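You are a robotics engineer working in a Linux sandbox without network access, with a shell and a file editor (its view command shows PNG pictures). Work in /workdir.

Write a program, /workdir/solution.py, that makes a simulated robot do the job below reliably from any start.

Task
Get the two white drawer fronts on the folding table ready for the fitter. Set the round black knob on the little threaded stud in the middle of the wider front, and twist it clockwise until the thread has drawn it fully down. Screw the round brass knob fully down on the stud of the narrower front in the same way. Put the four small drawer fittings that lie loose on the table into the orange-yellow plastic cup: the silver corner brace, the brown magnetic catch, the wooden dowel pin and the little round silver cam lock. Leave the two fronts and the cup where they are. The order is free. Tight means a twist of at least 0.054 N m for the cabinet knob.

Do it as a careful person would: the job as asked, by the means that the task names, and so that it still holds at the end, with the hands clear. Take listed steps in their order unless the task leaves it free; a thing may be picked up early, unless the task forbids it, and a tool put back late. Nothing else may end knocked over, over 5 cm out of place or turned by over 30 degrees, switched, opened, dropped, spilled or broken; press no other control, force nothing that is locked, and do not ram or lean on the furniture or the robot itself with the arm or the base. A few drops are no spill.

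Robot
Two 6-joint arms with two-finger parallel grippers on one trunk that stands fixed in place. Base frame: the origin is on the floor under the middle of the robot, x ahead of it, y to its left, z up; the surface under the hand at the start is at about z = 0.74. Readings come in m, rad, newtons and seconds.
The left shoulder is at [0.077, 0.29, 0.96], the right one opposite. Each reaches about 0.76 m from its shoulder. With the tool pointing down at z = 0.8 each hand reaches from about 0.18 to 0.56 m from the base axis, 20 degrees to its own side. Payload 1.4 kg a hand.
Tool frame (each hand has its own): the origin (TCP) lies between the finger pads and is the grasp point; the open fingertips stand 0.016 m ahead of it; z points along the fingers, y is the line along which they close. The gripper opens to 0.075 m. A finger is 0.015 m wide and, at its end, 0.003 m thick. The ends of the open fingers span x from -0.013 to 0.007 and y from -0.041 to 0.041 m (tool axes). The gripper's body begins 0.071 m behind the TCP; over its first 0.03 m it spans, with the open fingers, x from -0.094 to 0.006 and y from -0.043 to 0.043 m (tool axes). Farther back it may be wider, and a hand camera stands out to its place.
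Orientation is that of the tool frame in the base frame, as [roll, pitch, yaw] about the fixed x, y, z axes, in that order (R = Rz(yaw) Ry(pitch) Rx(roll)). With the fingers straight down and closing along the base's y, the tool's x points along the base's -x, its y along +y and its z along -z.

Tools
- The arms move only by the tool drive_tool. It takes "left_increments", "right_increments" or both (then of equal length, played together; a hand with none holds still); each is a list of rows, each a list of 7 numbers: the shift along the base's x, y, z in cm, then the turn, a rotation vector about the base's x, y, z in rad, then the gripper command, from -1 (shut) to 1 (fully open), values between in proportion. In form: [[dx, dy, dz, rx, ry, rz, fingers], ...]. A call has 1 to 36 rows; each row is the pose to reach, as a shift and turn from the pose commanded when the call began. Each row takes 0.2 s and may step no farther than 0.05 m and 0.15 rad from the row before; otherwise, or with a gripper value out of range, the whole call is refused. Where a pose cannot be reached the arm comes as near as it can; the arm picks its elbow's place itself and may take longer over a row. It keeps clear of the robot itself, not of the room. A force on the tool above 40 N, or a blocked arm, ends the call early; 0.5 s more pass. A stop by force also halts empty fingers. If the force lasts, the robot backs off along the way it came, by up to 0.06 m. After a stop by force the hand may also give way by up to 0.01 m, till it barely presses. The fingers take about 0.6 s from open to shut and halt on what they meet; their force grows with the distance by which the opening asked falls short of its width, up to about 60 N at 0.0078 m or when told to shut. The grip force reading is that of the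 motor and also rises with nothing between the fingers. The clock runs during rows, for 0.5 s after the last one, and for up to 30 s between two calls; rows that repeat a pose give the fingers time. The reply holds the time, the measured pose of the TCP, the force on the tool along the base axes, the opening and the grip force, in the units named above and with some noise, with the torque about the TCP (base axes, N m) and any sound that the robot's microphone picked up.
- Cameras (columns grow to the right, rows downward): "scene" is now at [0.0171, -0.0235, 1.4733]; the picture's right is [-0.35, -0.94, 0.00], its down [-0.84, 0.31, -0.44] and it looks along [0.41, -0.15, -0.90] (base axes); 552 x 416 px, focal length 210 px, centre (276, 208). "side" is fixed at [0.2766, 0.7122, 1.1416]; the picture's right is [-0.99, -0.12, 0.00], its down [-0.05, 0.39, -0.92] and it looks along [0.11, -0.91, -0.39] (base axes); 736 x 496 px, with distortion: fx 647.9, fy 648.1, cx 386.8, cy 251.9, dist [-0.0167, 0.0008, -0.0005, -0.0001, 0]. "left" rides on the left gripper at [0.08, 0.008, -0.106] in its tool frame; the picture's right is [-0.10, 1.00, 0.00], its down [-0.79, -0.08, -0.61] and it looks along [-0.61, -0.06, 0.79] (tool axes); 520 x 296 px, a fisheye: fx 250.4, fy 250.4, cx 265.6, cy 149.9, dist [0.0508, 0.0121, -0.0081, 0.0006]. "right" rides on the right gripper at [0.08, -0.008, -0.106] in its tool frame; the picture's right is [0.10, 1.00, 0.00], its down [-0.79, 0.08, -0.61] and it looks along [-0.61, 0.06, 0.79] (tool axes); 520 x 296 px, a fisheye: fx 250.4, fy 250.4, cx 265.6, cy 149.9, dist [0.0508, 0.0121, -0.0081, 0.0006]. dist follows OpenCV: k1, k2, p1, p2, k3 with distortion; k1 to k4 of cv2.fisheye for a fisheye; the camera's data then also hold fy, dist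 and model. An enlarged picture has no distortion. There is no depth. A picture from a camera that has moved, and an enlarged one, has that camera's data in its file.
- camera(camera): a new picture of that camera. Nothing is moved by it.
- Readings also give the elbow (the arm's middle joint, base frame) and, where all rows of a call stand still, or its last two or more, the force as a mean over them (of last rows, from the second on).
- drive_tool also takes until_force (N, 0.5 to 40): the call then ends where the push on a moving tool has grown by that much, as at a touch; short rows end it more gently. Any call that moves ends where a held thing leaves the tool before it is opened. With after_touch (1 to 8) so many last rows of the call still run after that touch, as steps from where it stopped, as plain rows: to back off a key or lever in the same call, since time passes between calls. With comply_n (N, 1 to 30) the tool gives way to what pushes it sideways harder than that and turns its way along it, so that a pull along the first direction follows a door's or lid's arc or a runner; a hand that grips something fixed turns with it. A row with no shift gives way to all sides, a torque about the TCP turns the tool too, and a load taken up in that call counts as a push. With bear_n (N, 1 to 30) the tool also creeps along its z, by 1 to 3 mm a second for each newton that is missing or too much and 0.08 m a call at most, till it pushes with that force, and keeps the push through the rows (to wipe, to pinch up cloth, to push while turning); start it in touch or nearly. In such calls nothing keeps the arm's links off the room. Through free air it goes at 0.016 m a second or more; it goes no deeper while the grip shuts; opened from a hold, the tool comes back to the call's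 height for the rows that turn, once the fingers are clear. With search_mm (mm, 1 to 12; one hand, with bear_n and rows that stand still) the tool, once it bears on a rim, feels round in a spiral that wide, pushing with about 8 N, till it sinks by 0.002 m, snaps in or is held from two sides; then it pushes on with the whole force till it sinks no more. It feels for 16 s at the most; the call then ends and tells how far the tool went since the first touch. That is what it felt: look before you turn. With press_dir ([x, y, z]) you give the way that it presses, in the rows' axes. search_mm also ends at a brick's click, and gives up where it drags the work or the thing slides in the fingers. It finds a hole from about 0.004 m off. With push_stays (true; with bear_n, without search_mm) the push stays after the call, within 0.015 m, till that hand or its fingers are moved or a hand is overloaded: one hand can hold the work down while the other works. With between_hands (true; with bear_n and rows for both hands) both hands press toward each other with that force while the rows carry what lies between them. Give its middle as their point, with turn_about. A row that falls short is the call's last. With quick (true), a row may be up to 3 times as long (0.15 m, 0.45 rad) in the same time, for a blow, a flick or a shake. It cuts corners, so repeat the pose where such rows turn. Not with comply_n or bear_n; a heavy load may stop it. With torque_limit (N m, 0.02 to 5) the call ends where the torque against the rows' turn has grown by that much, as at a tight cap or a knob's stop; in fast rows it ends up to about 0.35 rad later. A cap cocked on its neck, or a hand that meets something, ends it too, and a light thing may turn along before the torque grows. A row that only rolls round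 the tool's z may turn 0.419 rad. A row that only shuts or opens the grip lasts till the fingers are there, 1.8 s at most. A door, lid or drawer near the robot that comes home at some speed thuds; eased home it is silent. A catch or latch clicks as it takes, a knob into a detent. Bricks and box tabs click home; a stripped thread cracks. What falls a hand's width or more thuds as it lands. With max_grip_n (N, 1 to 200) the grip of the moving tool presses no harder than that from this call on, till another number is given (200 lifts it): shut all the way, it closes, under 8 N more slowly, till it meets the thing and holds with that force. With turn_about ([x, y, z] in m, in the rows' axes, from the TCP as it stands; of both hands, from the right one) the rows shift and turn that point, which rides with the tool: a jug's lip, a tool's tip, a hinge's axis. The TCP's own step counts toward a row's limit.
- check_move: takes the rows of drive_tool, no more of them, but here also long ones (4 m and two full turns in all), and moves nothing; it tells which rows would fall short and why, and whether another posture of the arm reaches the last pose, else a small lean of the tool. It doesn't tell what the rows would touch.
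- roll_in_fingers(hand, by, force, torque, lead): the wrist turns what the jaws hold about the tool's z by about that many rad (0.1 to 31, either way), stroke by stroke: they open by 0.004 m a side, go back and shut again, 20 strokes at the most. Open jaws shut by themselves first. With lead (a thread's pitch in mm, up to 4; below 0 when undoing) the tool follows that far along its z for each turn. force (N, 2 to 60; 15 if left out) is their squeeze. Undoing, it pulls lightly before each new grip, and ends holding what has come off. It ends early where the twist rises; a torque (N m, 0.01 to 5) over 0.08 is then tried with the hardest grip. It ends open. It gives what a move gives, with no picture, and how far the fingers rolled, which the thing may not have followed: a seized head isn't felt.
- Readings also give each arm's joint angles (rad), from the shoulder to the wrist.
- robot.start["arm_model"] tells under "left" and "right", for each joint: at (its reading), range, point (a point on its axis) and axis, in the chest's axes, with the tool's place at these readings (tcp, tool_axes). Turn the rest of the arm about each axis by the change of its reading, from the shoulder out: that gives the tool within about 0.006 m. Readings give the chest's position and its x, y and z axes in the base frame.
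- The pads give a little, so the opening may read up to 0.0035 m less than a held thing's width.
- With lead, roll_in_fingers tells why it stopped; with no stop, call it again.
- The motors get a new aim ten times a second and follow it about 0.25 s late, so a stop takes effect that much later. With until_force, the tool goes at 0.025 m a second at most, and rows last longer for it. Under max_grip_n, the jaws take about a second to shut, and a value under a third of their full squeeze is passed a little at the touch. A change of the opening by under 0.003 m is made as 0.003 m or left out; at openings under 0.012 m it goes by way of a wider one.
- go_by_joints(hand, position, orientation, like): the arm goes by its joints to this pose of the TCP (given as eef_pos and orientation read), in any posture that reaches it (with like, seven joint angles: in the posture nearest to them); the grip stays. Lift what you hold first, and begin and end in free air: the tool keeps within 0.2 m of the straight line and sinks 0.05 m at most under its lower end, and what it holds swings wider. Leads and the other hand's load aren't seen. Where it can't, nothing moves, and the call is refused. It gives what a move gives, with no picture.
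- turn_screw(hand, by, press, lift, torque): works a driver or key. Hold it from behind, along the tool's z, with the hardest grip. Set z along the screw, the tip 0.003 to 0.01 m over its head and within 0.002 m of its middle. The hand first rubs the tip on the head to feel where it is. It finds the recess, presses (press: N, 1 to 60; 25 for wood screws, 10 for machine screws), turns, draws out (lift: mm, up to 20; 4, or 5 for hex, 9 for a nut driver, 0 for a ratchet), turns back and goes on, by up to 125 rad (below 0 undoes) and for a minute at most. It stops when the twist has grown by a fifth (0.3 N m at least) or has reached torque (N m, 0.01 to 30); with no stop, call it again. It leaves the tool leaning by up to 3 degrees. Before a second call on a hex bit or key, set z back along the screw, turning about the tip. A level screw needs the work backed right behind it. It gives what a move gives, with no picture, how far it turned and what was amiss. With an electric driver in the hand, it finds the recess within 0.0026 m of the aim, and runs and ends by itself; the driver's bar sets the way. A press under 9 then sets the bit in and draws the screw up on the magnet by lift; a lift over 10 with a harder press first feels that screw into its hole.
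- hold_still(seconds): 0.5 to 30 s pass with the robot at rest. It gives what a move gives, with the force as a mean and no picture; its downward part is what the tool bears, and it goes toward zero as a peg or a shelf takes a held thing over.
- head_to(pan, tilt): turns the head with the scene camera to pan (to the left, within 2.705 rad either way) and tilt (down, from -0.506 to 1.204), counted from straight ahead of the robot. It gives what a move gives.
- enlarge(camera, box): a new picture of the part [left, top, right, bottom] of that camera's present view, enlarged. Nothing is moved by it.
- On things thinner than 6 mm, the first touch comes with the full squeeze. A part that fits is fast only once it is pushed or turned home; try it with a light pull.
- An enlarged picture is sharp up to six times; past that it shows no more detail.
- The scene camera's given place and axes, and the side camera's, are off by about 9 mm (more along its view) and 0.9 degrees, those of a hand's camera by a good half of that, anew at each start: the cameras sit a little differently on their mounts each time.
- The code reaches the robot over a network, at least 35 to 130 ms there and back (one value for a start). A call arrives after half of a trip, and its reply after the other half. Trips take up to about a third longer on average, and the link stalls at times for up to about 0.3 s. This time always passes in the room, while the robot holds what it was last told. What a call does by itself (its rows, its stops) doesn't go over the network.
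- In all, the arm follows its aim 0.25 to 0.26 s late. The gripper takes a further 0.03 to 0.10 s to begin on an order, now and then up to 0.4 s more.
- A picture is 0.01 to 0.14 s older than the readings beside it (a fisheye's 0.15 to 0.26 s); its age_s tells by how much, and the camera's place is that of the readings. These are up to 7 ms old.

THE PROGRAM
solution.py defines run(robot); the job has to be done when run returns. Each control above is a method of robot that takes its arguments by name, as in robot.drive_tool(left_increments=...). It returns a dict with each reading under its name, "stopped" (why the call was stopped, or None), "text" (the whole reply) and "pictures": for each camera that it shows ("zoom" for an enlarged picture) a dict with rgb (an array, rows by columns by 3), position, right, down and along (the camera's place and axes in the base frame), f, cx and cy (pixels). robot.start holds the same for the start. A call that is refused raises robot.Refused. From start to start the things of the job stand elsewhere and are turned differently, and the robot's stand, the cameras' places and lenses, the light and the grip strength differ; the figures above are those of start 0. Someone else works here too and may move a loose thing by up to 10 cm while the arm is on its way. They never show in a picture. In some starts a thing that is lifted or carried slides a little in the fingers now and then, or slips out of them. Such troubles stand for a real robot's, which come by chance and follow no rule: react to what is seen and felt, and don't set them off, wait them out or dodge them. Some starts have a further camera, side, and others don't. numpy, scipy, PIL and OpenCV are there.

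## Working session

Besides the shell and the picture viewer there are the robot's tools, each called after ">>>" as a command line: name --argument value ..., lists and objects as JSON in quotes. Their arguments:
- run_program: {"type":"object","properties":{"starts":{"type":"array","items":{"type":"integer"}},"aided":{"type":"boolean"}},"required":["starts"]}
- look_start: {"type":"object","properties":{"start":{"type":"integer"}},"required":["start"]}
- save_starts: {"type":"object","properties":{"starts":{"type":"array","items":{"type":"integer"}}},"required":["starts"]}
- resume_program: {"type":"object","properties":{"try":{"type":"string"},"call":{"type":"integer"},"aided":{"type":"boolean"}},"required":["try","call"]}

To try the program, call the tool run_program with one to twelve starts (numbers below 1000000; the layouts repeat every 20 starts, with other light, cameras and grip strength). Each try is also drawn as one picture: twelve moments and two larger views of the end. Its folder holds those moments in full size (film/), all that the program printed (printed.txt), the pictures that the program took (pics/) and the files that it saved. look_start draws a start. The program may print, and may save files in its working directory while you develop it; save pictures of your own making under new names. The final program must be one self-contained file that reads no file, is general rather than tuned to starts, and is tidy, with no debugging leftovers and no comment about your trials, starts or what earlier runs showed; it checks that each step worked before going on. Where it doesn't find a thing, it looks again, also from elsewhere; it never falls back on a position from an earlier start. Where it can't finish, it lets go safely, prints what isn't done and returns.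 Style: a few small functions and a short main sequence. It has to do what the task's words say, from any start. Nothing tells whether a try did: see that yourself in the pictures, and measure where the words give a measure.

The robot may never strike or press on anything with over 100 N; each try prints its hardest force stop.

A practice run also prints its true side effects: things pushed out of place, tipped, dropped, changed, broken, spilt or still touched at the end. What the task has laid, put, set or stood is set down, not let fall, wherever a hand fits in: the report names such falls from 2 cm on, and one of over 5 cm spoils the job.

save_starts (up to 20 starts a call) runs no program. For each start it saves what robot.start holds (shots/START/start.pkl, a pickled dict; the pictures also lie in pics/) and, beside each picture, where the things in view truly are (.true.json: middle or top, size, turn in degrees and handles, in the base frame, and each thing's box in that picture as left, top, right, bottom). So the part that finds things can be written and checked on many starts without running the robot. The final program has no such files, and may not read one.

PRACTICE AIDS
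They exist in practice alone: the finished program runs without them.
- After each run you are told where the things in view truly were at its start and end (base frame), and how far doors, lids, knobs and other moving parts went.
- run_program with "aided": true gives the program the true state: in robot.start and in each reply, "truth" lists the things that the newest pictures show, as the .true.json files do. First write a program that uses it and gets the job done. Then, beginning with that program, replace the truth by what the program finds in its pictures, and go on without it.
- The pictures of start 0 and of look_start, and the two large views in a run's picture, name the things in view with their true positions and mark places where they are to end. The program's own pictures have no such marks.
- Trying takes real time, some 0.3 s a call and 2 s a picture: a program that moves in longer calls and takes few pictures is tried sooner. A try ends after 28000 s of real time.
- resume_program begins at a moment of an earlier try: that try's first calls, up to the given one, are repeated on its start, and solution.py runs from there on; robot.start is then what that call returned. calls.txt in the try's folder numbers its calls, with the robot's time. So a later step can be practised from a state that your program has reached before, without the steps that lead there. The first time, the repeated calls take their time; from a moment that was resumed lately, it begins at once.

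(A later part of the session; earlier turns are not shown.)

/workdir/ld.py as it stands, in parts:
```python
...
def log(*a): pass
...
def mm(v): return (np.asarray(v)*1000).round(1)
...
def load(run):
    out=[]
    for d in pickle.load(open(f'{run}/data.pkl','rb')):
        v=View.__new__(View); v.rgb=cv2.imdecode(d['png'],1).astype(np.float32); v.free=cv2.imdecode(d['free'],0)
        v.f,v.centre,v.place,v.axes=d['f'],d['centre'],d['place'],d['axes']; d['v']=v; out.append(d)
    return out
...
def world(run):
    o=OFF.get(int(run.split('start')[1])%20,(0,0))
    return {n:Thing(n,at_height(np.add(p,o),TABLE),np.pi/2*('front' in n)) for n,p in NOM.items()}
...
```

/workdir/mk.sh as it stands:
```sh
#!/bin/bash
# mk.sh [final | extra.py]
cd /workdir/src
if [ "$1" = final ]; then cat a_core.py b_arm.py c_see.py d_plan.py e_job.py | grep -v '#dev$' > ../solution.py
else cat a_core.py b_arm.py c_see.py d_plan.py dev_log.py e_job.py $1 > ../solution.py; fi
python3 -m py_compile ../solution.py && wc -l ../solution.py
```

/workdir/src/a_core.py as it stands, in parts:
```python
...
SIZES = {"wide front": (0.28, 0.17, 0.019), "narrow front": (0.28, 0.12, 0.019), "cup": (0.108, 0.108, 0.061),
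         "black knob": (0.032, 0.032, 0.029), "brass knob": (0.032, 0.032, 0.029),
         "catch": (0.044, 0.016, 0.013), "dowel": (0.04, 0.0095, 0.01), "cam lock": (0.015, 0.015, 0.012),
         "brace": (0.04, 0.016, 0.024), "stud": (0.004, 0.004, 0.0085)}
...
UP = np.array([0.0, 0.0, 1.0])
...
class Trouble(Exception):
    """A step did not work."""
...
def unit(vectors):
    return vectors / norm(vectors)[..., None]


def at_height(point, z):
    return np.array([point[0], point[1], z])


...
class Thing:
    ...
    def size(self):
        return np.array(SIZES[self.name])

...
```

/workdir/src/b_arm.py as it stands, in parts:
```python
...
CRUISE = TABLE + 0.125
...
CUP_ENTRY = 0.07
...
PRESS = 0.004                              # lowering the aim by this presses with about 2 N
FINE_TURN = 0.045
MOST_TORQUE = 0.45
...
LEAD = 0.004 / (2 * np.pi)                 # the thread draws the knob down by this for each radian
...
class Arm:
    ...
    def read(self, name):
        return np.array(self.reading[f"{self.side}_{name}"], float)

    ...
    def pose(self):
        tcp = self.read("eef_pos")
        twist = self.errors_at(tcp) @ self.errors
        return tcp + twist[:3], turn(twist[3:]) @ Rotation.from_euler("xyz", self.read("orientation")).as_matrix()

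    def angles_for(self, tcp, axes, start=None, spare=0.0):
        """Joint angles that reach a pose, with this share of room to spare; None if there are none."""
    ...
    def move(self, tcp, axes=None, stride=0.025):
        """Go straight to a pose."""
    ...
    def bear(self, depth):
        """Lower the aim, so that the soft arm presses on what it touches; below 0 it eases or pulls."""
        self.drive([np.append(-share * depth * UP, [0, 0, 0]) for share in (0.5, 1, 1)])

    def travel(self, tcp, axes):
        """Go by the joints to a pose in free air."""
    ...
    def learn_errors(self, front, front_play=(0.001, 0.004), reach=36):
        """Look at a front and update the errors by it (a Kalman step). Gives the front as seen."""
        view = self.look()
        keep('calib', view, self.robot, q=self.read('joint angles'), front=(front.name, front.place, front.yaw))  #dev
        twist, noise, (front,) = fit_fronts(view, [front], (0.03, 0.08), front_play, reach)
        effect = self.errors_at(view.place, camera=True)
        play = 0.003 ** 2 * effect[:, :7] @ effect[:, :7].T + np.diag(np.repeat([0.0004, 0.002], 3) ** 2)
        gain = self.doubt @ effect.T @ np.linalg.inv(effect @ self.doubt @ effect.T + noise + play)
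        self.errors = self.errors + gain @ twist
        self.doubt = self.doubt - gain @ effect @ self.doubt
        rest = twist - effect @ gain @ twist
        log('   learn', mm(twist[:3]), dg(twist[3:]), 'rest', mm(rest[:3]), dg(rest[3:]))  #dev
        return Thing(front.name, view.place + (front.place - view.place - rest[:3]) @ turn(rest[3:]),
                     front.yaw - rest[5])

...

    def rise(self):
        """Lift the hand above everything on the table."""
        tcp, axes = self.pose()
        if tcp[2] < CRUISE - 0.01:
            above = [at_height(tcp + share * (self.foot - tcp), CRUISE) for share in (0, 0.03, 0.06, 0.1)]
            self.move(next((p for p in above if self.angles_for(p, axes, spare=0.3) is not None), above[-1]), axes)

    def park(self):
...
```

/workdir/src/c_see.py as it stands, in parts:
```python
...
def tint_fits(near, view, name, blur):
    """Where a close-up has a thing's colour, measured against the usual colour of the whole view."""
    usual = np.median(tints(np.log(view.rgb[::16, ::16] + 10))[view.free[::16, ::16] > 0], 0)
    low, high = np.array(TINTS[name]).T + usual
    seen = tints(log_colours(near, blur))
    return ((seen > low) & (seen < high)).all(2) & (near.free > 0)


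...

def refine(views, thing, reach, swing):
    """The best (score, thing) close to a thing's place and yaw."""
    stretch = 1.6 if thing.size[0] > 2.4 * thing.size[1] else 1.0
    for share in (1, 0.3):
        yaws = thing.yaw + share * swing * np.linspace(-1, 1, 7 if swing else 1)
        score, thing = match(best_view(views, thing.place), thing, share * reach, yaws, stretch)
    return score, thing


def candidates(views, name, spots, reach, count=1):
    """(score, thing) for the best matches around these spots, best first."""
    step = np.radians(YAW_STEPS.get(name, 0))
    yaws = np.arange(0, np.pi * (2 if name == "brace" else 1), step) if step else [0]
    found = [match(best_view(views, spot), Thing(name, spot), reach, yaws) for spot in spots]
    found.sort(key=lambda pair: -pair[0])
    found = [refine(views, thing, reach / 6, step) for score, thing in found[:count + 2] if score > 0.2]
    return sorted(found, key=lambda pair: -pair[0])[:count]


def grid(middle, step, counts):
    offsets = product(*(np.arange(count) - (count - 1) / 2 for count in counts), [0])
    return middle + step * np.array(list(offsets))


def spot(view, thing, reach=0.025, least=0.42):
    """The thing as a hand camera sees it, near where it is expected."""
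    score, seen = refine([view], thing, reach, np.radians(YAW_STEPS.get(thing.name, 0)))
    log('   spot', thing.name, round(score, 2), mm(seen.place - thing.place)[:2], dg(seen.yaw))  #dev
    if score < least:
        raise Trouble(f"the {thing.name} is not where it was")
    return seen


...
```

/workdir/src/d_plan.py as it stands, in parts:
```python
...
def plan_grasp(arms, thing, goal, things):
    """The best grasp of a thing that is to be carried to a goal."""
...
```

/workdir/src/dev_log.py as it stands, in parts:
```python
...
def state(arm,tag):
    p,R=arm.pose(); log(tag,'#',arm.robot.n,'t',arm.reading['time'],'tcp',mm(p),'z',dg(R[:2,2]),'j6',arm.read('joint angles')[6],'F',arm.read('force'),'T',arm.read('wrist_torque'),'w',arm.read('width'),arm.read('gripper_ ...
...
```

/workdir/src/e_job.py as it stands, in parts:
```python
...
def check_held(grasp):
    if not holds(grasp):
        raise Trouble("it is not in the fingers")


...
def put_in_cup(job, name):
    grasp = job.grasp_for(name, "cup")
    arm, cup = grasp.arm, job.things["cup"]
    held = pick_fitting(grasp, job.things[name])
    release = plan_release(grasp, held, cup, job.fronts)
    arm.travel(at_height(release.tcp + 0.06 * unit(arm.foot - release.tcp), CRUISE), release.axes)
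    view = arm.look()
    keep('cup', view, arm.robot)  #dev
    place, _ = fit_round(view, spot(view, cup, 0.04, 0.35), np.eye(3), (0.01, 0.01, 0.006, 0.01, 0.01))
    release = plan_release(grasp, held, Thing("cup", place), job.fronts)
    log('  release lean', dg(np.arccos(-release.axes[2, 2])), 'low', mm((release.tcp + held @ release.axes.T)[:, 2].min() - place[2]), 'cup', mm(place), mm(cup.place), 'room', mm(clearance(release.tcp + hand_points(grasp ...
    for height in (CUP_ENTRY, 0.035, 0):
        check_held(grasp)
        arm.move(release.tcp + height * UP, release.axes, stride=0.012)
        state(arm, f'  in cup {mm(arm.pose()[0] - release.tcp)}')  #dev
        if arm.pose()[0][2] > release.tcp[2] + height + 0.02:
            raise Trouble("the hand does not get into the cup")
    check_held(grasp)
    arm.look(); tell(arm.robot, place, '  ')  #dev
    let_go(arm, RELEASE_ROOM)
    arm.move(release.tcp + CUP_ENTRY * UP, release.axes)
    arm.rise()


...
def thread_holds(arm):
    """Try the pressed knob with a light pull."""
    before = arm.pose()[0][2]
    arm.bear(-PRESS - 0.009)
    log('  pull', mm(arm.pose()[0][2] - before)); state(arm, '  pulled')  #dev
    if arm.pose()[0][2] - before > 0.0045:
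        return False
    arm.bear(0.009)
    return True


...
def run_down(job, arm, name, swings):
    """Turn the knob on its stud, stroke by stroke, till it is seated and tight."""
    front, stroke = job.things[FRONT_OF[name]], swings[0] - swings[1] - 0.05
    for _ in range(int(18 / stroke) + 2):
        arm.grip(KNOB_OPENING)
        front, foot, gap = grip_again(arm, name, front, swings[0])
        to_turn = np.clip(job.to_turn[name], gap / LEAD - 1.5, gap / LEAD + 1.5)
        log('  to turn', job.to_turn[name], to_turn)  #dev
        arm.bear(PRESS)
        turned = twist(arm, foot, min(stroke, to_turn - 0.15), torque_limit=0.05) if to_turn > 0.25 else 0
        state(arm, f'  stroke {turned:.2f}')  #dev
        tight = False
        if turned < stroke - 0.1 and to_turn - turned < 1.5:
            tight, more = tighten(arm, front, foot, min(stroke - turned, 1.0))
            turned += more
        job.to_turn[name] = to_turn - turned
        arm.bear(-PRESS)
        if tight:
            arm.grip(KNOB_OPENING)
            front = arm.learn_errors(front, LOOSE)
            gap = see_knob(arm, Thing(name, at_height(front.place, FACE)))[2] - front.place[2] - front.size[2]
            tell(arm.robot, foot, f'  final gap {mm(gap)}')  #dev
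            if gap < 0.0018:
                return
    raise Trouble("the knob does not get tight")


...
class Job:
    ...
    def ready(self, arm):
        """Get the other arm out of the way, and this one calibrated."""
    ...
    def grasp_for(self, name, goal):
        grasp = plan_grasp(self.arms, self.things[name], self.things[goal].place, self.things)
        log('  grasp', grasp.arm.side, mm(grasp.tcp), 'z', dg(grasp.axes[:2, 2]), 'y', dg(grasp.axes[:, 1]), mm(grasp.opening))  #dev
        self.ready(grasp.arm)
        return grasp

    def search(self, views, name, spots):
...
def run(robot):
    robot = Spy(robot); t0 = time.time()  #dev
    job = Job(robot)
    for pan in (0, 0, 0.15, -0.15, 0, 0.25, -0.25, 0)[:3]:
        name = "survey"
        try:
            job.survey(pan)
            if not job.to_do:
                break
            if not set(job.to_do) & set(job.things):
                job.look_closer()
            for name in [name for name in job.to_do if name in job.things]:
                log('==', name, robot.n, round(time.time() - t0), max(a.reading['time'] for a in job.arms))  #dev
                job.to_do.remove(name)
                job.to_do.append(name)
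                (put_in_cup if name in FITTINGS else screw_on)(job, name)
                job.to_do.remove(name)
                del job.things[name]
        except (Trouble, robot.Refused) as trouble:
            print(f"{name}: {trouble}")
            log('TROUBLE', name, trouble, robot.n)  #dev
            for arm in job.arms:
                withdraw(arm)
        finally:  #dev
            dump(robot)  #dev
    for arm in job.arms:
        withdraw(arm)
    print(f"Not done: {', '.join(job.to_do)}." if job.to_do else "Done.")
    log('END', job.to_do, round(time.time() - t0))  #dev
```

```bash
cd /workdir; python3 - <<'E'
import re
def sub(f,a,b):
    s=open(f).read(); assert s.count(a)==1,(f,a,s.count(a)); open(f,'w').write(s.replace(a,b))
sub('src/b_arm.py','''    def rise(self):
        """Lift the hand above everything on the table."""
        tcp, axes = self.pose()
        if tcp[2] < CRUISE - 0.01:
            above = [at_height(tcp + share * (self.foot - tcp), CRUISE) for share in (0, 0.03, 0.06, 0.1)]
            self.move(next((p for p in above if self.angles_for(p, axes, spare=0.3) is not None), above[-1]), axes)
''','''    def above(self, tcp, axes):
        """The place over a pose, or as near as the arm gets, where the hand is clear of all on the table."""
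        places = [at_height(tcp + share * (self.foot - tcp), CRUISE) for share in (0, 0.03, 0.06, 0.1)]
        return next((place for place in places if self.angles_for(place, axes, spare=0.5) is not None), places[-1])

    def rise(self):
        tcp, axes = self.pose()
        if tcp[2] < CRUISE - 0.01:
            self.move(self.above(tcp, axes), axes)
''')
sub('src/b_arm.py','''        gain = self.doubt @ effect.T @ np.linalg.inv(effect @ self.doubt @ effect.T + noise + play)
''','''        weights = np.linalg.inv(effect @ self.doubt @ effect.T + noise + play)
        log('   surprise', round(twist @ weights @ twist, 1))  #dev
        if twist @ weights @ twist > 100:
            raise Trouble("the front is not where it was")
        gain = self.doubt @ effect.T @ weights
''')
sub('src/b_arm.py','FINE_TURN = 0.045','FINE_TURN = 0.06')
sub('src/c_see.py','''def refine(views, thing, reach, swing):
    """The best (score, thing) close to a thing's place and yaw."""
    stretch = 1.6 if thing.size[0] > 2.4 * thing.size[1] else 1.0
''','''def refine(views, thing, reach, swing, stretch=1.0):
    """The best (score, thing) close to a thing's place and yaw."""
''')
sub('src/c_see.py','''    found = [refine(views, thing, reach / 6, step) for score''','''    stretch = 1.6 if SIZES[name][0] > 2.4 * SIZES[name][1] else 1.0
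    found = [refine(views, thing, reach / 6, step, stretch) for score''')
sub('src/c_see.py','least=0.42','least=0.4')
sub('src/c_see.py','''    return ((seen > low) & (seen < high)).all(2) & (near.free > 0)
''','''    fits = ((seen > low) & (seen < high)).all(2) & (near.free > 0)
    return ndimage.maximum_filter(fits, int(blur * 25)) if name == "cup" else fits
''')
sub('src/e_job.py','''    arm.travel(at_height(release.tcp + 0.06 * unit(arm.foot - release.tcp), CRUISE), release.axes)
''','''    arm.travel(arm.above(release.tcp, release.axes), release.axes)
''')
sub('src/e_job.py','''    for height in (CUP_ENTRY, 0.035, 0):
        check_held(grasp)
        arm.move(release.tcp + height * UP, release.axes, stride=0.012)
        state(arm, f'  in cup {mm(arm.pose()[0] - release.tcp)}')  #dev
        if arm.pose()[0][2] > release.tcp[2] + height + 0.02:
            raise Trouble("the hand does not get into the cup")
''','''    for height in (CUP_ENTRY, 0.035, 0.012, 0, 0):
        check_held(grasp)
        if arm.pose()[0][2] > release.tcp[2] + height + 0.003:
            arm.move(release.tcp + height * UP, release.axes, stride=0.012)
        state(arm, f'  in cup {mm(arm.pose()[0] - release.tcp)}')  #dev
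        if arm.pose()[0][2] > release.tcp[2] + height + 0.022:
            raise Trouble("the hand does not get into the cup")
''')
sub('src/e_job.py','''    arm.bear(-PRESS - 0.009)
''','''    arm.bear(-PRESS - PULL)
''')
sub('src/e_job.py','''    arm.bear(0.009)
''','''    arm.bear(PULL)
''')
sub('src/b_arm.py','''FINE_TURN''','''PULL = 0.015                               # raising it by this overcomes the joints' friction and pulls as much
FINE_TURN''')
sub('src/e_job.py','gap / LEAD - 1.5, gap / LEAD + 1.5)','gap / LEAD - 1.0, gap / LEAD + 1.5)')
sub('src/e_job.py','''        grasp = plan_grasp(self.arms, self.things[name], self.things[goal].place, self.things)
''','''        grasp = plan_grasp(self.arms, self.things[name], self.things[goal].place, self.things)
        if not grasp.arm.calibrated:
            self.ready(grasp.arm)
            return self.grasp_for(name, goal)
''')
sub('src/e_job.py','[:3]:\n        name = "survey"','[:5]:\n        name = "survey"')
E
./mk.sh; cat > t_a.py <<'E'
from ld import *
for run in sorted(glob.glob('runs/009*')):
    D=load(run); c=world(run)['cup']
    print(run,[(round(s,2),mm(t.place-c.place)[:2].tolist()) for s,t in [refine([d['v']],c,0.04,0) for d in D if d['tag']=='cup']])
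    T=[d['v'] for d in D if d['tag']=='tile']
    print('  ',[[(round(s,2),mm(t.place-c.place)[:2].round().tolist()) for s,t in candidates(T[k:k+4],'cup',grid(c.place+[-.1,0,0],0.09,(7,9)),0.05,8) ][::7] for k in range(0,len(T),4)])
E
python3 t_a.py
```

```text
1212 ../solution.py
runs/009_start0 [(0.53, [-2.1, -2.5]), (0.54, [-2.1, -2.6]), (0.61, [-0.9, 5.4]), (0.59, [1.2, 6.8]), (0.61, [1.3, 6.9]), (0.6, [0.1, 4.1])]
   [[(0.81, [-4.0, 2.0])], [(0.82, [-4.0, 2.0])], [(0.82, [-4.0, 1.0])]]
runs/009_start11 [(0.57, [5.6, -14.5]), (0.56, [8.4, -16.2]), (0.48, [15.5, 7.2]), (0.5, [14.1, 9.4])]
   [[(0.77, [-1.0, -5.0])], [(0.78, [-6.0, -6.0])], [(0.82, [-4.0, -6.0])]]
runs/009_start16 [(0.65, [0.5, -15.6]), (0.59, [-4.2, -5.8]), (0.57, [-5.5, -8.3])]
   [[(0.76, [-8.0, -8.0])], [(0.64, [-8.0, -8.0])], [(0.78, [-10.0, -12.0])]]
runs/009_start4 [(0.63, [5.0, 7.6]), (0.59, [5.2, 7.8]), (0.64, [3.5, 10.7]), (0.61, [2.1, 10.4])]
   [[(0.82, [0.0, 8.0])], [(0.79, [0.0, 8.0])], [(0.65, [5.0, 9.0])]]
```

>>> run_program --starts '[21,22,23,25,26,27,28,32,33,34,36,39]' --aided true

```text
start 21: the program ran to its end; ended at 584 s after 287 calls; force stops 0; side effects: none; picture: runs/010_start21/film.png
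truly, at the start (base frame, m): deep drawer front middle [0.46, -0.11, 0.749], turned 90.0 degrees; small drawer front middle [0.45, 0.19, 0.749], turned 90.0 degrees; corner brace middle [0.59, -0.15, 0.746], turned 0.0 degrees; parts cup middle [0.61, 0.04, 0.77], turned 0.0 degrees; magnetic catch middle [0.59, -0.08, 0.746], turned 0.0 degrees; dowel pin middle [0.58, 0.16, 0.745], turned 0.0 degrees; cam lock middle [0.58, 0.23, 0.746], turned 0.0 degrees; cabinet knob middle [0.32, 0.13, 0.754], turned 0.0 degrees; cabinet knob middle [0.32, -0.05, 0.754], turned 0.0 degrees; sash brush middle [0.541, -0.65, 0.748], turned 0.0 degrees
truly, at the end (base frame, m): deep drawer front middle [0.459, -0.107, 0.749], turned 87.0 degrees; small drawer front middle [0.45, 0.19, 0.749], turned 90.0 degrees; corner brace middle [0.627, 0.05, 0.763], turned 31.0 degrees; parts cup middle [0.61, 0.04, 0.77], turned 0.0 degrees; magnetic catch middle [0.616, 0.048, 0.75], turned 29.0 degrees; dowel pin middle [0.58, 0.16, 0.745], turned 0.0 degrees; cam lock middle [0.58, 0.23, 0.746], turned 0.0 degrees; cabinet knob middle [0.32, 0.13, 0.754], turned 0.0 degrees; sash brush middle [0.541, -0.65, 0.748], turned 0.0 degrees; cabinet knob middle [0.459, -0.107, 0.774], turned 74.0 degrees
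truly, parts that move: heat pump remote power button slides from 0 (shut) to 3 (open) mm: -0 at the start, -0 to -0 on the way, -0 at the end; heat pump remote warmer button slides from 0 (shut) to 3 (open) mm: -0 at the start, -0 to -0 on the way, -0 at the end; heat pump remote cooler button slides from 0 (shut) to 3 (open) mm: -0 at the start, -0 to -0 on the way, -0 at the end; left nail slides from 0 (shut) to 26 (open) mm: 0 at the start, 0 to 0 on the way, 0 at the end
dowel: the fingertips do not stand out
cam lock: the fingertips do not stand out
brass knob: the fingertips do not stand out
dowel: the fingertips do not stand out
cam lock: the fingertips do not stand out
Not done: brass knob, dowel, cam lock.

start 22: the program ran to its end; ended at 841 s after 454 calls; force stops 0; side effects: none; picture: runs/010_start22/film.png
truly, at the start (base frame, m): deep drawer front middle [0.41, -0.16, 0.749], turned 90.0 degrees; small drawer front middle [0.4, 0.14, 0.749], turned 90.0 degrees; corner brace middle [0.54, -0.2, 0.746], turned 0.0 degrees; parts cup middle [0.56, -0.01, 0.77], turned 0.0 degrees; magnetic catch middle [0.54, -0.13, 0.746], turned 0.0 degrees; dowel pin middle [0.53, 0.11, 0.745], turned 0.0 degrees; cam lock middle [0.53, 0.18, 0.746], turned 0.0 degrees; cabinet knob middle [0.27, -0.1, 0.754], turned 0.0 degrees; cabinet knob middle [0.27, 0.08, 0.754], turned 0.0 degrees
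truly, at the end (base frame, m): deep drawer front middle [0.41, -0.158, 0.749], turned 87.0 degrees; small drawer front middle [0.405, 0.147, 0.749], turned 87.0 degrees; corner brace middle [0.556, -0.023, 0.767], turned 45.0 degrees; parts cup middle [0.564, -0.007, 0.77], turned 0.0 degrees; magnetic catch middle [0.557, -0.011, 0.758], turned 37.0 degrees; dowel pin middle [0.588, 0.008, 0.75], turned -58.0 degrees; cam lock middle [0.572, 0.008, 0.751], turned -85.0 degrees; cabinet knob middle [0.405, 0.147, 0.774], turned 118.0 degrees; cabinet knob middle [0.41, -0.158, 0.774], turned 73.0 degrees; sash brush middle [0.491, -0.7, 0.748], turned 0.0 degrees; claw hammer middle [0.62, -0.416, 0.754], turned 12.0 degrees
truly, parts that move: heat pump remote power button slides from 0 (shut) to 3 (open) mm: -0 at the start, -0 to -0 on the way, -0 at the end; heat pump remote warmer button slides from 0 (shut) to 3 (open) mm: -0 at the start, -0 to -0 on the way, -0 at the end; heat pump remote cooler button slides from 0 (shut) to 3 (open) mm: -0 at the start, -0 to -0 on the way, -0 at the end; left nail slides from 0 (shut) to 26 (open) mm: 0 at the start, 0 to 0 on the way, 0 at the end
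brass knob: the knob is not on its stud
Done.

start 23: the program ran to its end; ended at 596 s after 298 calls; force stops 0; side effects: none; picture: runs/010_start23/film.png
truly, at the start (base frame, m): deep drawer front middle [0.41, -0.16, 0.749], turned 90.0 degrees; small drawer front middle [0.4, 0.14, 0.749], turned 90.0 degrees; corner brace middle [0.54, -0.2, 0.746], turned 0.0 degrees; parts cup middle [0.56, -0.01, 0.77], turned 0.0 degrees; magnetic catch middle [0.54, -0.13, 0.746], turned 0.0 degrees; dowel pin middle [0.53, 0.11, 0.745], turned 0.0 degrees; cam lock middle [0.53, 0.18, 0.746], turned 0.0 degrees; cabinet knob middle [0.27, 0.08, 0.754], turned 0.0 degrees; cabinet knob middle [0.27, -0.1, 0.754], turned 0.0 degrees; sash brush middle [0.491, -0.7, 0.748], turned 0.0 degrees
truly, at the end (base frame, m): deep drawer front middle [0.41, -0.16, 0.749], turned 90.0 degrees; small drawer front middle [0.404, 0.143, 0.749], turned 84.0 degrees; corner brace middle [0.54, -0.2, 0.746], turned 0.0 degrees; parts cup middle [0.56, -0.01, 0.77], turned 0.0 degrees; magnetic catch middle [0.54, -0.13, 0.746], turned 0.0 degrees; dowel pin middle [0.554, -0.005, 0.749], turned -29.0 degrees; cam lock middle [0.581, -0.018, 0.75], turned -18.0 degrees; cabinet knob middle [0.404, 0.143, 0.774], turned 111.0 degrees; sash brush middle [0.491, -0.7, 0.748], turned 0.0 degrees; cabinet knob middle [0.27, -0.1, 0.754], turned 0.0 degrees; claw hammer middle [0.62, -0.416, 0.754], turned 12.0 degrees
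truly, parts that move: left nail slides from 0 (shut) to 26 (open) mm: 0 at the start, 0 to 0 on the way, 0 at the end
catch: the fingertips do not stand out
brace: the fingertips do not stand out
black knob: the fingertips do not stand out
catch: the fingertips do not stand out
brace: the fingertips do not stand out
Not done: black knob, catch, brace.

start 25: the program ran to its end; ended at 810 s after 435 calls; force stops 0; side effects: none; picture: runs/010_start25/film.png
truly, at the start (base frame, m): deep drawer front middle [0.41, -0.16, 0.749], turned 90.0 degrees; small drawer front middle [0.4, 0.14, 0.749], turned 90.0 degrees; corner brace middle [0.54, -0.2, 0.746], turned 0.0 degrees; parts cup middle [0.56, -0.01, 0.77], turned 0.0 degrees; magnetic catch middle [0.54, -0.13, 0.746], turned 0.0 degrees; dowel pin middle [0.53, 0.11, 0.745], turned 0.0 degrees; cam lock middle [0.53, 0.18, 0.746], turned 0.0 degrees; cabinet knob middle [0.27, -0.1, 0.754], turned 0.0 degrees; cabinet knob middle [0.27, 0.08, 0.754], turned 0.0 degrees
truly, at the end (base frame, m): deep drawer front middle [0.408, -0.162, 0.749], turned 89.0 degrees; small drawer front middle [0.388, 0.149, 0.749], turned 89.0 degrees; corner brace middle [0.573, -0.012, 0.75], turned -6.0 degrees; parts cup middle [0.566, -0.004, 0.77], turned -1.0 degrees; magnetic catch middle [0.567, 0.012, 0.75], turned 18.0 degrees; dowel pin middle [0.551, -0.023, 0.749], turned -42.0 degrees; cam lock middle [0.579, -0.012, 0.762], turned -21.0 degrees; cabinet knob middle [0.408, -0.162, 0.774], turned 74.0 degrees; cabinet knob middle [0.388, 0.149, 0.774], turned 117.0 degrees; sash brush middle [0.491, -0.7, 0.748], turned 0.0 degrees; claw hammer middle [0.62, -0.416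, 0.754], turned 12.0 degrees
truly, parts that move: left nail slides from 0 (shut) to 26 (open) mm: 0 at the start, 0 to 0 on the way, 0 at the end; heat pump remote power button slides from 0 (shut) to 3 (open) mm: -0 at the start, -0 to -0 on the way, -0 at the end; heat pump remote warmer button slides from 0 (shut) to 3 (open) mm: -0 at the start, -0 to -0 on the way, -0 at the end; heat pump remote cooler button slides from 0 (shut) to 3 (open) mm: -0 at the start, -0 to -0 on the way, -0 at the end
brass knob: the knob is not on its stud
Done.

start 26: the program ran to its end; ended at 926 s after 472 calls; force stops 0; side effects: none; picture: runs/010_start26/film.png
truly, at the start (base frame, m): deep drawer front middle [0.41, -0.16, 0.749], turned 90.0 degrees; small drawer front middle [0.4, 0.14, 0.749], turned 90.0 degrees; corner brace middle [0.54, -0.2, 0.746], turned 0.0 degrees; parts cup middle [0.56, -0.01, 0.77], turned 0.0 degrees; magnetic catch middle [0.54, -0.13, 0.746], turned 0.0 degrees; dowel pin middle [0.53, 0.11, 0.745], turned 0.0 degrees; cam lock middle [0.53, 0.18, 0.746], turned 0.0 degrees; cabinet knob middle [0.27, 0.08, 0.754], turned 0.0 degrees; cabinet knob middle [0.27, -0.1, 0.754], turned 0.0 degrees; sash brush middle [0.491, -0.7, 0.748], turned 0.0 degrees
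truly, at the end (base frame, m): deep drawer front middle [0.408, -0.163, 0.749], turned 88.0 degrees; small drawer front middle [0.399, 0.139, 0.749], turned 88.0 degrees; corner brace middle [0.572, -0.002, 0.756], turned 18.0 degrees; parts cup middle [0.557, -0.006, 0.77], turned 0.0 degrees; magnetic catch middle [0.538, 0.007, 0.75], turned 54.0 degrees; dowel pin middle [0.569, -0.018, 0.749], turned -26.0 degrees; cam lock middle [0.53, 0.18, 0.746], turned 0.0 degrees; cabinet knob middle [0.408, -0.163, 0.774], turned 74.0 degrees; cabinet knob middle [0.399, 0.139, 0.774], turned 116.0 degrees; sash brush middle [0.491, -0.7, 0.748], turned 0.0 degrees
truly, parts that move: heat pump remote power button slides from 0 (shut) to 3 (open) mm: -0 at the start, -0 to -0 on the way, -0 at the end; heat pump remote warmer button slides from 0 (shut) to 3 (open) mm: -0 at the start, -0 to -0 on the way, -0 at the end; heat pump remote cooler button slides from 0 (shut) to 3 (open) mm: -0 at the start, -0 to -0 on the way, -0 at the end; left nail slides from 0 (shut) to 26 (open) mm: 0 at the start, 0 to 0 on the way, 0 at the end; middle nail slides from 0 (shut) to 26 (open) mm: 0 at the start, 0 to 0 on the way, 0 at the end
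cam lock: the cam lock is not where it was
cam lock: out of reach
cam lock: out of reach
cam lock: out of reach
Not done: cam lock.

start 27: the program ran to its end; ended at 1204 s after 592 calls; force stops 0; side effects: none; picture: runs/010_start27/film.png
truly, at the start (base frame, m): deep drawer front middle [0.41, -0.26, 0.749], turned 90.0 degrees; small drawer front middle [0.4, 0.04, 0.749], turned 90.0 degrees; corner brace middle [0.54, -0.3, 0.746], turned 0.0 degrees; parts cup middle [0.56, -0.11, 0.77], turned 0.0 degrees; magnetic catch middle [0.54, -0.23, 0.746], turned 0.0 degrees; dowel pin middle [0.53, 0.01, 0.745], turned 0.0 degrees; cam lock middle [0.53, 0.08, 0.746], turned 0.0 degrees; cabinet knob middle [0.27, -0.02, 0.754], turned 0.0 degrees; cabinet knob middle [0.27, -0.2, 0.754], turned 0.0 degrees
truly, at the end (base frame, m): deep drawer front middle [0.402, -0.335, 0.749], turned 86.0 degrees; small drawer front middle [0.409, 0.038, 0.749], turned 85.0 degrees; corner brace middle [0.566, -0.08, 0.763], turned 23.0 degrees; parts cup middle [0.562, -0.081, 0.77], turned 2.0 degrees; magnetic catch middle [0.559, -0.081, 0.75], turned 18.0 degrees; dowel pin middle [0.538, 0.01, 0.745], turned 4.0 degrees; cam lock middle [0.586, -0.093, 0.75], turned -8.0 degrees; cabinet knob middle [0.402, -0.335, 0.774], turned 62.0 degrees; claw hammer middle [0.62, -0.516, 0.754], turned 12.0 degrees
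truly, parts that move: left nail slides from 0 (shut) to 26 (open) mm: 0 at the start, 0 to 0 on the way, 0 at the end; middle nail slides from 0 (shut) to 26 (open) mm: 0 at the start, 0 to 0 on the way, 0 at the end; right nail slides from 0 (shut) to 26 (open) mm: 0 at the start, 0 to 0 on the way, 0 at the end; heat pump remote power button slides from 0 (shut) to 3 (open) mm: -0 at the start, -0 to -0 on the way, -0 at the end
dowel: the fingertips do not stand out
dowel: the hand does not get into the cup
dowel: the hand does not get into the cup
dowel: the hand does not get into the cup
dowel: the hand does not get into the cup
Not done: dowel.

start 28: the program ran to its end; ended at 879 s after 435 calls; force stops 0; side effects: none; picture: runs/010_start28/film.png
truly, at the start (base frame, m): deep drawer front middle [0.41, -0.16, 0.749], turned 90.0 degrees; small drawer front middle [0.4, 0.14, 0.749], turned 90.0 degrees; corner brace middle [0.54, -0.2, 0.746], turned 0.0 degrees; parts cup middle [0.56, -0.01, 0.77], turned 0.0 degrees; magnetic catch middle [0.54, -0.13, 0.746], turned 0.0 degrees; dowel pin middle [0.53, 0.11, 0.745], turned 0.0 degrees; cam lock middle [0.53, 0.18, 0.746], turned 0.0 degrees; cabinet knob middle [0.27, -0.1, 0.754], turned 0.0 degrees; cabinet knob middle [0.27, 0.08, 0.754], turned 0.0 degrees
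truly, at the end (base frame, m): deep drawer front middle [0.411, -0.154, 0.749], turned 87.0 degrees; small drawer front middle [0.398, 0.147, 0.749], turned 88.0 degrees; corner brace middle [0.568, -0.014, 0.752], turned 23.0 degrees; parts cup middle [0.561, -0.008, 0.77], turned 0.0 degrees; magnetic catch middle [0.548, 0.006, 0.757], turned 46.0 degrees; dowel pin middle [0.57, 0.017, 0.749], turned -21.0 degrees; cam lock middle [0.576, -0.031, 0.752], turned 26.0 degrees; cabinet knob middle [0.411, -0.154, 0.774], turned 73.0 degrees; cabinet knob middle [0.398, 0.147, 0.774], turned 117.0 degrees; sash brush middle [0.491, -0.7, 0.748], turned 0.0 degrees; claw hammer middle [0.62, -0.416, 0.754], turned 12.0 degrees
truly, parts that move: left nail slides from 0 (shut) to 26 (open) mm: 0 at the start, 0 to 0 on the way, 0 at the end; heat pump remote power button slides from 0 (shut) to 3 (open) mm: -0 at the start, -0 to -0 on the way, -0 at the end; heat pump remote warmer button slides from 0 (shut) to 3 (open) mm: -0 at the start, -0 to -0 on the way, -0 at the end; heat pump remote cooler button slides from 0 (shut) to 3 (open) mm: -0 at the start, -0 to -0 on the way, -0 at the end
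cam lock: out of reach
Done.

start 32: the program ran to its end; ended at 604 s after 297 calls; force stops 0; side effects: none; picture: runs/010_start32/film.png
truly, at the start (base frame, m): deep drawer front middle [0.51, -0.11, 0.749], turned 90.0 degrees; small drawer front middle [0.5, 0.19, 0.749], turned 90.0 degrees; corner brace middle [0.64, -0.15, 0.746], turned 0.0 degrees; parts cup middle [0.66, 0.04, 0.77], turned 0.0 degrees; magnetic catch middle [0.64, -0.08, 0.746], turned 0.0 degrees; dowel pin middle [0.63, 0.16, 0.745], turned 0.0 degrees; cam lock middle [0.63, 0.23, 0.746], turned 0.0 degrees; cabinet knob middle [0.37, 0.13, 0.754], turned 0.0 degrees; cabinet knob middle [0.37, -0.05, 0.754], turned 0.0 degrees
truly, at the end (base frame, m): deep drawer front middle [0.51, -0.11, 0.749], turned 90.0 degrees; small drawer front middle [0.493, 0.192, 0.749], turned 88.0 degrees; corner brace middle [0.64, -0.15, 0.746], turned 0.0 degrees; parts cup middle [0.664, 0.037, 0.77], turned 1.0 degrees; magnetic catch middle [0.64, -0.08, 0.746], turned 0.0 degrees; dowel pin middle [0.657, 0.03, 0.748], turned 57.0 degrees; cam lock middle [0.674, 0.028, 0.75], turned -15.0 degrees; cabinet knob middle [0.493, 0.192, 0.774], turned 109.0 degrees
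truly, parts that move: middle nail slides from 0 (shut) to 26 (open) mm: 0 at the start, 0 to 0 on the way, 0 at the end; heat pump remote power button slides from 0 (shut) to 3 (open) mm: -0 at the start, -0 to -0 on the way, -0 at the end; heat pump remote warmer button slides from 0 (shut) to 3 (open) mm: -0 at the start, -0 to -0 on the way, -0 at the end; left nail slides from 0 (shut) to 26 (open) mm: 0 at the start, 0 to 0 on the way, 0 at the end
catch: the fingertips are not where they should be
brace: the fingertips are not where they should be
black knob: the fingertips are not where they should be
catch: the fingertips are not where they should be
brace: the fingertips are not where they should be
Not done: black knob, catch, brace.

start 33: the program ran to its end; ended at 849 s after 434 calls; force stops 0; side effects: none; picture: runs/010_start33/film.png
truly, at the start (base frame, m): deep drawer front middle [0.46, -0.21, 0.749], turned 90.0 degrees; small drawer front middle [0.45, 0.09, 0.749], turned 90.0 degrees; corner brace middle [0.59, -0.25, 0.746], turned 0.0 degrees; parts cup middle [0.61, -0.06, 0.77], turned 0.0 degrees; magnetic catch middle [0.59, -0.18, 0.746], turned 0.0 degrees; dowel pin middle [0.58, 0.06, 0.745], turned 0.0 degrees; cam lock middle [0.58, 0.13, 0.746], turned 0.0 degrees; cabinet knob middle [0.32, 0.03, 0.754], turned 0.0 degrees; cabinet knob middle [0.32, -0.15, 0.754], turned 0.0 degrees
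truly, at the end (base frame, m): deep drawer front middle [0.46, -0.209, 0.749], turned 86.0 degrees; small drawer front middle [0.447, 0.094, 0.749], turned 87.0 degrees; corner brace middle [0.62, -0.055, 0.763], turned 24.0 degrees; parts cup middle [0.607, -0.062, 0.77], turned 0.0 degrees; magnetic catch middle [0.618, -0.056, 0.75], turned 10.0 degrees; dowel pin middle [0.606, -0.088, 0.749], turned -3.0 degrees; cam lock middle [0.625, -0.076, 0.75], turned -12.0 degrees; cabinet knob middle [0.46, -0.209, 0.774], turned 76.0 degrees
truly, parts that move: left nail slides from 0 (shut) to 26 (open) mm: 0 at the start, 0 to 0 on the way, 0 at the end; heat pump remote power button slides from 0 (shut) to 3 (open) mm: -0 at the start, -0 to -0 on the way, -0 at the end; heat pump remote warmer button slides from 0 (shut) to 3 (open) mm: -0 at the start, -0 to -0 on the way, -0 at the end; heat pump remote cooler button slides from 0 (shut) to 3 (open) mm: -0 at the start, -0 to -0 on the way, -0 at the end
cam lock: the cup is not where it was
Done.

start 34: the program ran to its end; ended at 858 s after 448 calls; force stops 0; side effects: none; picture: runs/010_start34/film.png
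truly, at the start (base frame, m): deep drawer front middle [0.46, -0.26, 0.749], turned 90.0 degrees; small drawer front middle [0.45, 0.04, 0.749], turned 90.0 degrees; corner brace middle [0.59, -0.3, 0.746], turned 0.0 degrees; parts cup middle [0.61, -0.11, 0.77], turned 0.0 degrees; magnetic catch middle [0.59, -0.23, 0.746], turned 0.0 degrees; dowel pin middle [0.58, 0.01, 0.745], turned 0.0 degrees; cam lock middle [0.58, 0.08, 0.746], turned 0.0 degrees; cabinet knob middle [0.32, -0.02, 0.754], turned 0.0 degrees; cabinet knob middle [0.32, -0.2, 0.754], turned 0.0 degrees
truly, at the end (base frame, m): deep drawer front middle [0.46, -0.258, 0.749], turned 87.0 degrees; small drawer front middle [0.466, 0.111, 0.749], turned 88.0 degrees; corner brace middle [0.597, -0.089, 0.75], turned 44.0 degrees; parts cup middle [0.612, -0.106, 0.77], turned 0.0 degrees; magnetic catch middle [0.616, -0.095, 0.75], turned 39.0 degrees; dowel pin middle [0.618, -0.111, 0.749], turned 36.0 degrees; cam lock middle [0.615, -0.128, 0.75], turned -4.0 degrees; cabinet knob middle [0.46, -0.258, 0.774], turned 80.0 degrees
truly, parts that move: middle nail slides from 0 (shut) to 26 (open) mm: 0 at the start, 0 to 0 on the way, 0 at the end; heat pump remote power button slides from 0 (shut) to 3 (open) mm: -0 at the start, -0 to -0 on the way, -0 at the end; heat pump remote warmer button slides from 0 (shut) to 3 (open) mm: -0 at the start, -0 to -0 on the way, -0 at the end; heat pump remote cooler button slides from 0 (shut) to 3 (open) mm: -0 at the start, -0 to -0 on the way, -0 at the end
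cam lock: the front's edges are not where they were
Done.

start 36: the program ran to its end; ended at 1135 s after 632 calls; force stops 0; side effects: none; picture: runs/010_start36/film.png
truly, at the start (base frame, m): deep drawer front middle [0.36, -0.26, 0.749], turned 90.0 degrees; small drawer front middle [0.35, 0.04, 0.749], turned 90.0 degrees; corner brace middle [0.49, -0.3, 0.746], turned 0.0 degrees; parts cup middle [0.51, -0.11, 0.77], turned 0.0 degrees; magnetic catch middle [0.49, -0.23, 0.746], turned 0.0 degrees; dowel pin middle [0.48, 0.01, 0.745], turned 0.0 degrees; cam lock middle [0.48, 0.08, 0.746], turned 0.0 degrees; cabinet knob middle [0.22, -0.02, 0.754], turned 0.0 degrees; cabinet knob middle [0.22, -0.2, 0.754], turned 0.0 degrees
truly, at the end (base frame, m): deep drawer front middle [0.354, -0.263, 0.749], turned 87.0 degrees; small drawer front middle [0.336, 0.031, 0.749], turned 84.0 degrees; corner brace middle [0.528, -0.106, 0.766], turned 24.0 degrees; parts cup middle [0.512, -0.105, 0.77], turned 1.0 degrees; magnetic catch middle [0.525, -0.109, 0.752], turned 21.0 degrees; dowel pin middle [0.48, 0.011, 0.745], turned 1.0 degrees; cam lock middle [0.533, -0.126, 0.75], turned -27.0 degrees; cabinet knob middle [0.354, -0.263, 0.774], turned 71.0 degrees; claw hammer middle [0.57, -0.516, 0.754], turned 12.0 degrees
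truly, parts that move: heat pump remote cooler button slides from 0 (shut) to 3 (open) mm: -0 at the start, -0 to -0 on the way, -0 at the end
dowel: the fingertips do not get down beside it
dowel: the hand does not get into the cup
dowel: the fingertips do not get down beside it
dowel: the fingertips do not get down beside it
dowel: the fingertips do not get down beside it
Not done: dowel.

start 39: the program ran to its end; ended at 516 s after 242 calls; force stops 0; side effects: screw cup tipped; screw cup was pushed out of place; drawer front1 was pushed out of place; picture: runs/010_start39/film.png
truly, at the start (base frame, m): deep drawer front middle [0.36, -0.26, 0.749], turned 90.0 degrees; small drawer front middle [0.35, 0.04, 0.749], turned 90.0 degrees; corner brace middle [0.49, -0.3, 0.746], turned 0.0 degrees; parts cup middle [0.51, -0.11, 0.77], turned 0.0 degrees; magnetic catch middle [0.49, -0.23, 0.746], turned 0.0 degrees; dowel pin middle [0.48, 0.01, 0.745], turned 0.0 degrees; cam lock middle [0.48, 0.08, 0.746], turned 0.0 degrees; cabinet knob middle [0.22, -0.02, 0.754], turned 0.0 degrees; cabinet knob middle [0.22, -0.2, 0.754], turned 0.0 degrees; claw hammer middle [0.57, -0.516, 0.754], turned 12.0 degrees
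truly, at the end (base frame, m): deep drawer front middle [0.3, -0.164, 0.763], turned -128.0 degrees; small drawer front middle [0.35, 0.04, 0.749], turned 90.0 degrees; corner brace middle [0.48, -0.098, 0.757], turned 73.0 degrees; parts cup middle [0.482, -0.107, 0.785], turned 26.0 degrees; magnetic catch middle [0.494, -0.101, 0.759], turned 73.0 degrees; dowel pin middle [0.463, -0.116, 0.763], turned -138.0 degrees; cam lock middle [0.474, -0.127, 0.757], turned 83.0 degrees; cabinet knob middle [0.3, -0.166, 0.793], turned 5.0 degrees; claw hammer middle [0.57, -0.516, 0.754], turned 12.0 degrees; sash brush middle [0.441, -0.8, 0.748], turned 0.0 degrees
truly, parts that move: heat pump remote power button slides from 0 (shut) to 3 (open) mm: -0 at the start, -0 to -0 on the way, -0 at the end; heat pump remote warmer button slides from 0 (shut) to 3 (open) mm: -0 at the start, -0 to -0 on the way, -0 at the end; heat pump remote cooler button slides from 0 (shut) to 3 (open) mm: -0 at the start, -0 to -0 on the way, -0 at the end
black knob: the front's edges are not where they were
survey: the cup is not in sight
survey: the cup is not in sight
survey: the cup is not in sight
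survey: the cup is not in sight
Not done: brass knob, black knob.
```

```bash
cd /workdir
grep -h END runs/010_*/dev.txt; grep -n -A70 '== black knob' runs/010_start39/dev.txt | grep -v -e surprise | cut -c1-210 | head -60
```

```text
END ['brass knob', 'dowel', 'cam lock'] 1732
END [] 2526
END ['black knob', 'catch', 'brace'] 1757
END [] 2436
END ['cam lock'] 2712
END ['dowel'] 3494
END [] 2608
END ['black knob', 'catch', 'brace'] 1722
END [] 2548
END [] 2540
END ['dowel'] 3264
END ['brass knob', 'black knob'] 1581
95:== black knob 153 847 276.7
96-  grasp right [ 221.3 -190.1  770. ] z [0. 0.] y [-32.3  47.3   0. ] 60.0
97-  swings [ 1.8 -1.8]
98-   spot black knob 0.82 [-1.   1.2] 0.0
99-   spot black knob 0.71 [-0.5 -0.4] 0.0
100-   round black knob [ 1.2  1.5 -2.6] [-0.1 -0.9] 0.83
101-   spot black knob 0.74 [ 0.7 -0.8] 0.0
102-   round black knob [-0.   0.2  0. ] [0.1 0. ] 0.85
103-  gripped # 172 t 307.6 tcp [ 219.8 -189.1  766.1] z [-0.5 -0.1] j6 0.049 F [ 0.1 -0.3 -0.1] T [-0.01 -0.01  0.02] w 0.0307 22.8
105-   learn [0.7 0.4 0.2] [0.1 0.2 0.1] rest [0.6 0.4 0.1] [0.  0.2 0.1]
106-  stud [ 361.1 -250.5  759. ] # 180 [('deep d', [0.36, -0.26, 0.749], 90.0, 0, 0.74), ('cabine', [0.359, -0.257, 0.808], 73.0, 0, 0.793)]
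107-   spot stud 0.55 [ 0.4 -0.5] 0.0
108-   spot black knob 0.55 [-2.2  4. ] 0.0
109-   round black knob [-1.4 -0.3  1.7] [ 0.1 -0.6] 0.85
110-  in hand [-3.3  0.7 28.3] [ 0.6 -0.1] tcp [ 361.1 -249.9  821.2]
111-  over # 187 [('deep d', [0.36, -0.26, 0.749], 90.0, 0, 0.74), ('cabine', [0.358, -0.263, 0.785], 72.0, 1, 0.771)]
112-  down 1.0 0.7 # 188 t 331.8 tcp [ 364.  -252.9  796.1] z [ 0.4 -0.4] j6 -1.506 F [-0.4 -0.3  1.4] T [0.   0.06 0.01] w 0.0307 23.6
113-  pressed # 192 [('deep d', [0.36, -0.261, 0.749], 90.0, 0, 0.74), ('cabine', [0.36, -0.261, 0.782], 73.0, 0, 0.767)]
114-  pressed # 192 t 335.1 tcp [ 363.4 -252.7  794.5] z [ 0.4 -0.3] j6 -1.508 F [-1.4 -0.3  3.7] T [0.08 0.04 0.  ] w 0.0307 24.0
115-  turned # 196 [('deep d', [0.36, -0.261, 0.749], 90.0, 0, 0.74), ('cabine', [0.36, -0.261, 0.78], -122.0, 0, 0.765)]
116-  turned # 196 t 346.2 tcp [ 363.5 -250.2  792.4] z [0.1 0.4] j6 1.611 F [3.4 0.6 0.5] T [-0.05  0.09  0.07] w 0.0307 23.6
117-  pull 5.9
118-  pulled # 197 t 347.4 tcp [ 351.3 -251.7  798.3] z [-2.4 -0.2] j6 1.616 F [ 2.7  0.  -8.2] T [ 0.09 -0.02  0.07] w 0.0307 23.5
119-TROUBLE black knob the front's edges are not where they were 201
120-   # 205 drive_tool STOP stopped in row 5 (right hand): the arm was blocked; the commanded pose is now the measured one
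121-   # 205 drive_tool {'stops so far': 1}
122-   # 206 drive_tool {'stops so far': 1}
123-   # 207 drive_tool {'stops so far': 1}
124-   # 208 drive_tool {'stops so far': 1}
125-   # 209 head_to {'stops so far': 1}
126-fronts [(0.78, 311.1, -156.2, 740.0, 50.6), (0.69, 353.1, 43.1, 740.0, 90.0)]
127-  found cup [(0.44, 447.0, -106.0, 759.0, 0.0, False), (0.44, 447.0, -104.0, 759.0, 0.0, False), (0.3, 239.0, -34.0, 740.0, 0.0, False)]
128-  found black knob [(0.88, 323.0, -180.0, 759.0, 0.0, False), (0.88, 323.0, -180.0, 759.0, 0.0, False), (0.34, 442.0, -72.0, 740.0, 0.0, False)]
129-  found brass knob [(0.84, 235.0, -31.0, 740.0, 0.0, False), (0.82, 235.0, -31.0, 740.0, 0.0, False), (0.82, 235.0, -31.0, 740.0, 0.0, False)]
130-  found dowel [(0.68, 485.0, 207.0, 740.0, 92.0, False), (0.58, 525.0, -114.0, 740.0, 60.0, False), (0.58, 525.0, -114.0, 740.0, 60.0, False)]
131-  found cam lock [(0.35, 147.0, -376.0, 740.0, -32.0, False), (0.35, 612.0, -272.0, 740.0, 74.0, False), (0.3, 638.0, 41.0, 740.0, 14.0, False)]
132-  found catch [(0.37, 497.0, 209.0, 740.0, 81.6, False), (0.35, 723.0, -508.0, 740.0, 0.0, False), (0.31, 718.0, 207.0, 740.0, 1.2, False)]
133-  found brace [(0.4, 321.0, 152.0, 759.0, 178.4, False), (0.38, 320.0, 152.0, 759.0, 178.4, False), (0.36, 336.0, -35.0, 759.0, 228.0, False)]
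134-TROUBLE survey the cup is not in sight 214
135-   # 215 drive_tool {'stops so far': 1}
136-   # 216 drive_tool {'stops so far': 1}
137-   # 217 head_to {'stops so far': 1}
138-fronts [(0.77, 308.5, -156.4, 740.0, 50.0), (0.67, 353.7, 45.2, 740.0, 89.4)]
139-  found cup [(0.47, 448.0, -104.0, 759.0, 0.0, False), (0.31, 239.0, 7.0, 740.0, 0.0, True), (0.3, 232.0, -41.0, 740.0, 0.0, False)]
140-  found black knob [(0.89, 323.0, -179.0, 759.0, 0.0, False), (0.89, 323.0, -179.0, 759.0, 0.0, False), (0.31, 440.0, -70.0, 740.0, 0.0, False)]
141-  found brass knob [(0.84, 234.0, -30.0, 740.0, 0.0, False), (0.84, 234.0, -30.0, 740.0, 0.0, False), (0.84, 235.0, -30.0, 740.0, 0.0, False)]
142-  found dowel [(0.63, 485.0, 207.0, 740.0, 90.8, False), (0.59, 523.0, -115.0, 740.0, 61.2, False), (0.59, 524.0, -115.0, 740.0, 61.2, False)]
143-  found cam lock [(0.33, 610.0, -271.0, 740.0, 62.0, False), (0.33, 611.0, -272.0, 740.0, 74.0, False), (0.32, 638.0, 41.0, 740.0, 40.0, False)]
144-  found catch [(0.4, 499.0, 215.0, 740.0, 94.8, False), (0.38, 516.0, -114.0, 740.0, 60.0, False), (0.35, 516.0, -113.0, 740.0, 60.4, False)]
145-  found brace [(0.37, 320.0, 154.0, 759.0, 178.8, False), (0.36, 320.0, 154.0, 759.0, 177.6, False), (0.33, 334.0, -35.0, 759.0, 229.2, False)]
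146-TROUBLE survey the cup is not in sight 222
147-   # 223 drive_tool {'stops so far': 1}
148-   # 224 drive_tool {'stops so far': 1}
149-   # 225 head_to {'stops so far': 1}
150-fronts [(0.78, 310.5, -157.3, 740.0, 50.0), (0.67, 352.1, 42.9, 740.0, 90.0)]
151-  found cup [(0.39, 450.0, -103.0, 759.0, 0.0, False), (0.38, 449.0, -102.0, 759.0, 0.0, False), (0.27, 246.0, -28.0, 740.0, 0.0, False)]
152-  found black knob [(0.89, 326.0, -178.0, 759.0, 0.0, False), (0.89, 326.0, -178.0, 759.0, 0.0, False), (0.27, 445.0, -68.0, 740.0, 0.0, False)]
153-  found brass knob [(0.81, 238.0, -29.0, 740.0, 0.0, False), (0.81, 238.0, -29.0, 740.0, 0.0, False), (0.8, 238.0, -30.0, 740.0, 0.0, False)]
154-  found dowel [(0.68, 493.0, -128.0, 740.0, 34.8, True), (0.64, 526.0, -115.0, 740.0, 61.2, False), (0.63, 526.0, -115.0, 740.0, 61.2, False)]
155-  found cam lock [(0.35, 613.0, -270.0, 740.0, 86.0, False), (0.35, 614.0, -270.0, 740.0, 74.0, False), (0.32, 228.0, -150.0, 740.0, 54.0, False)]
```

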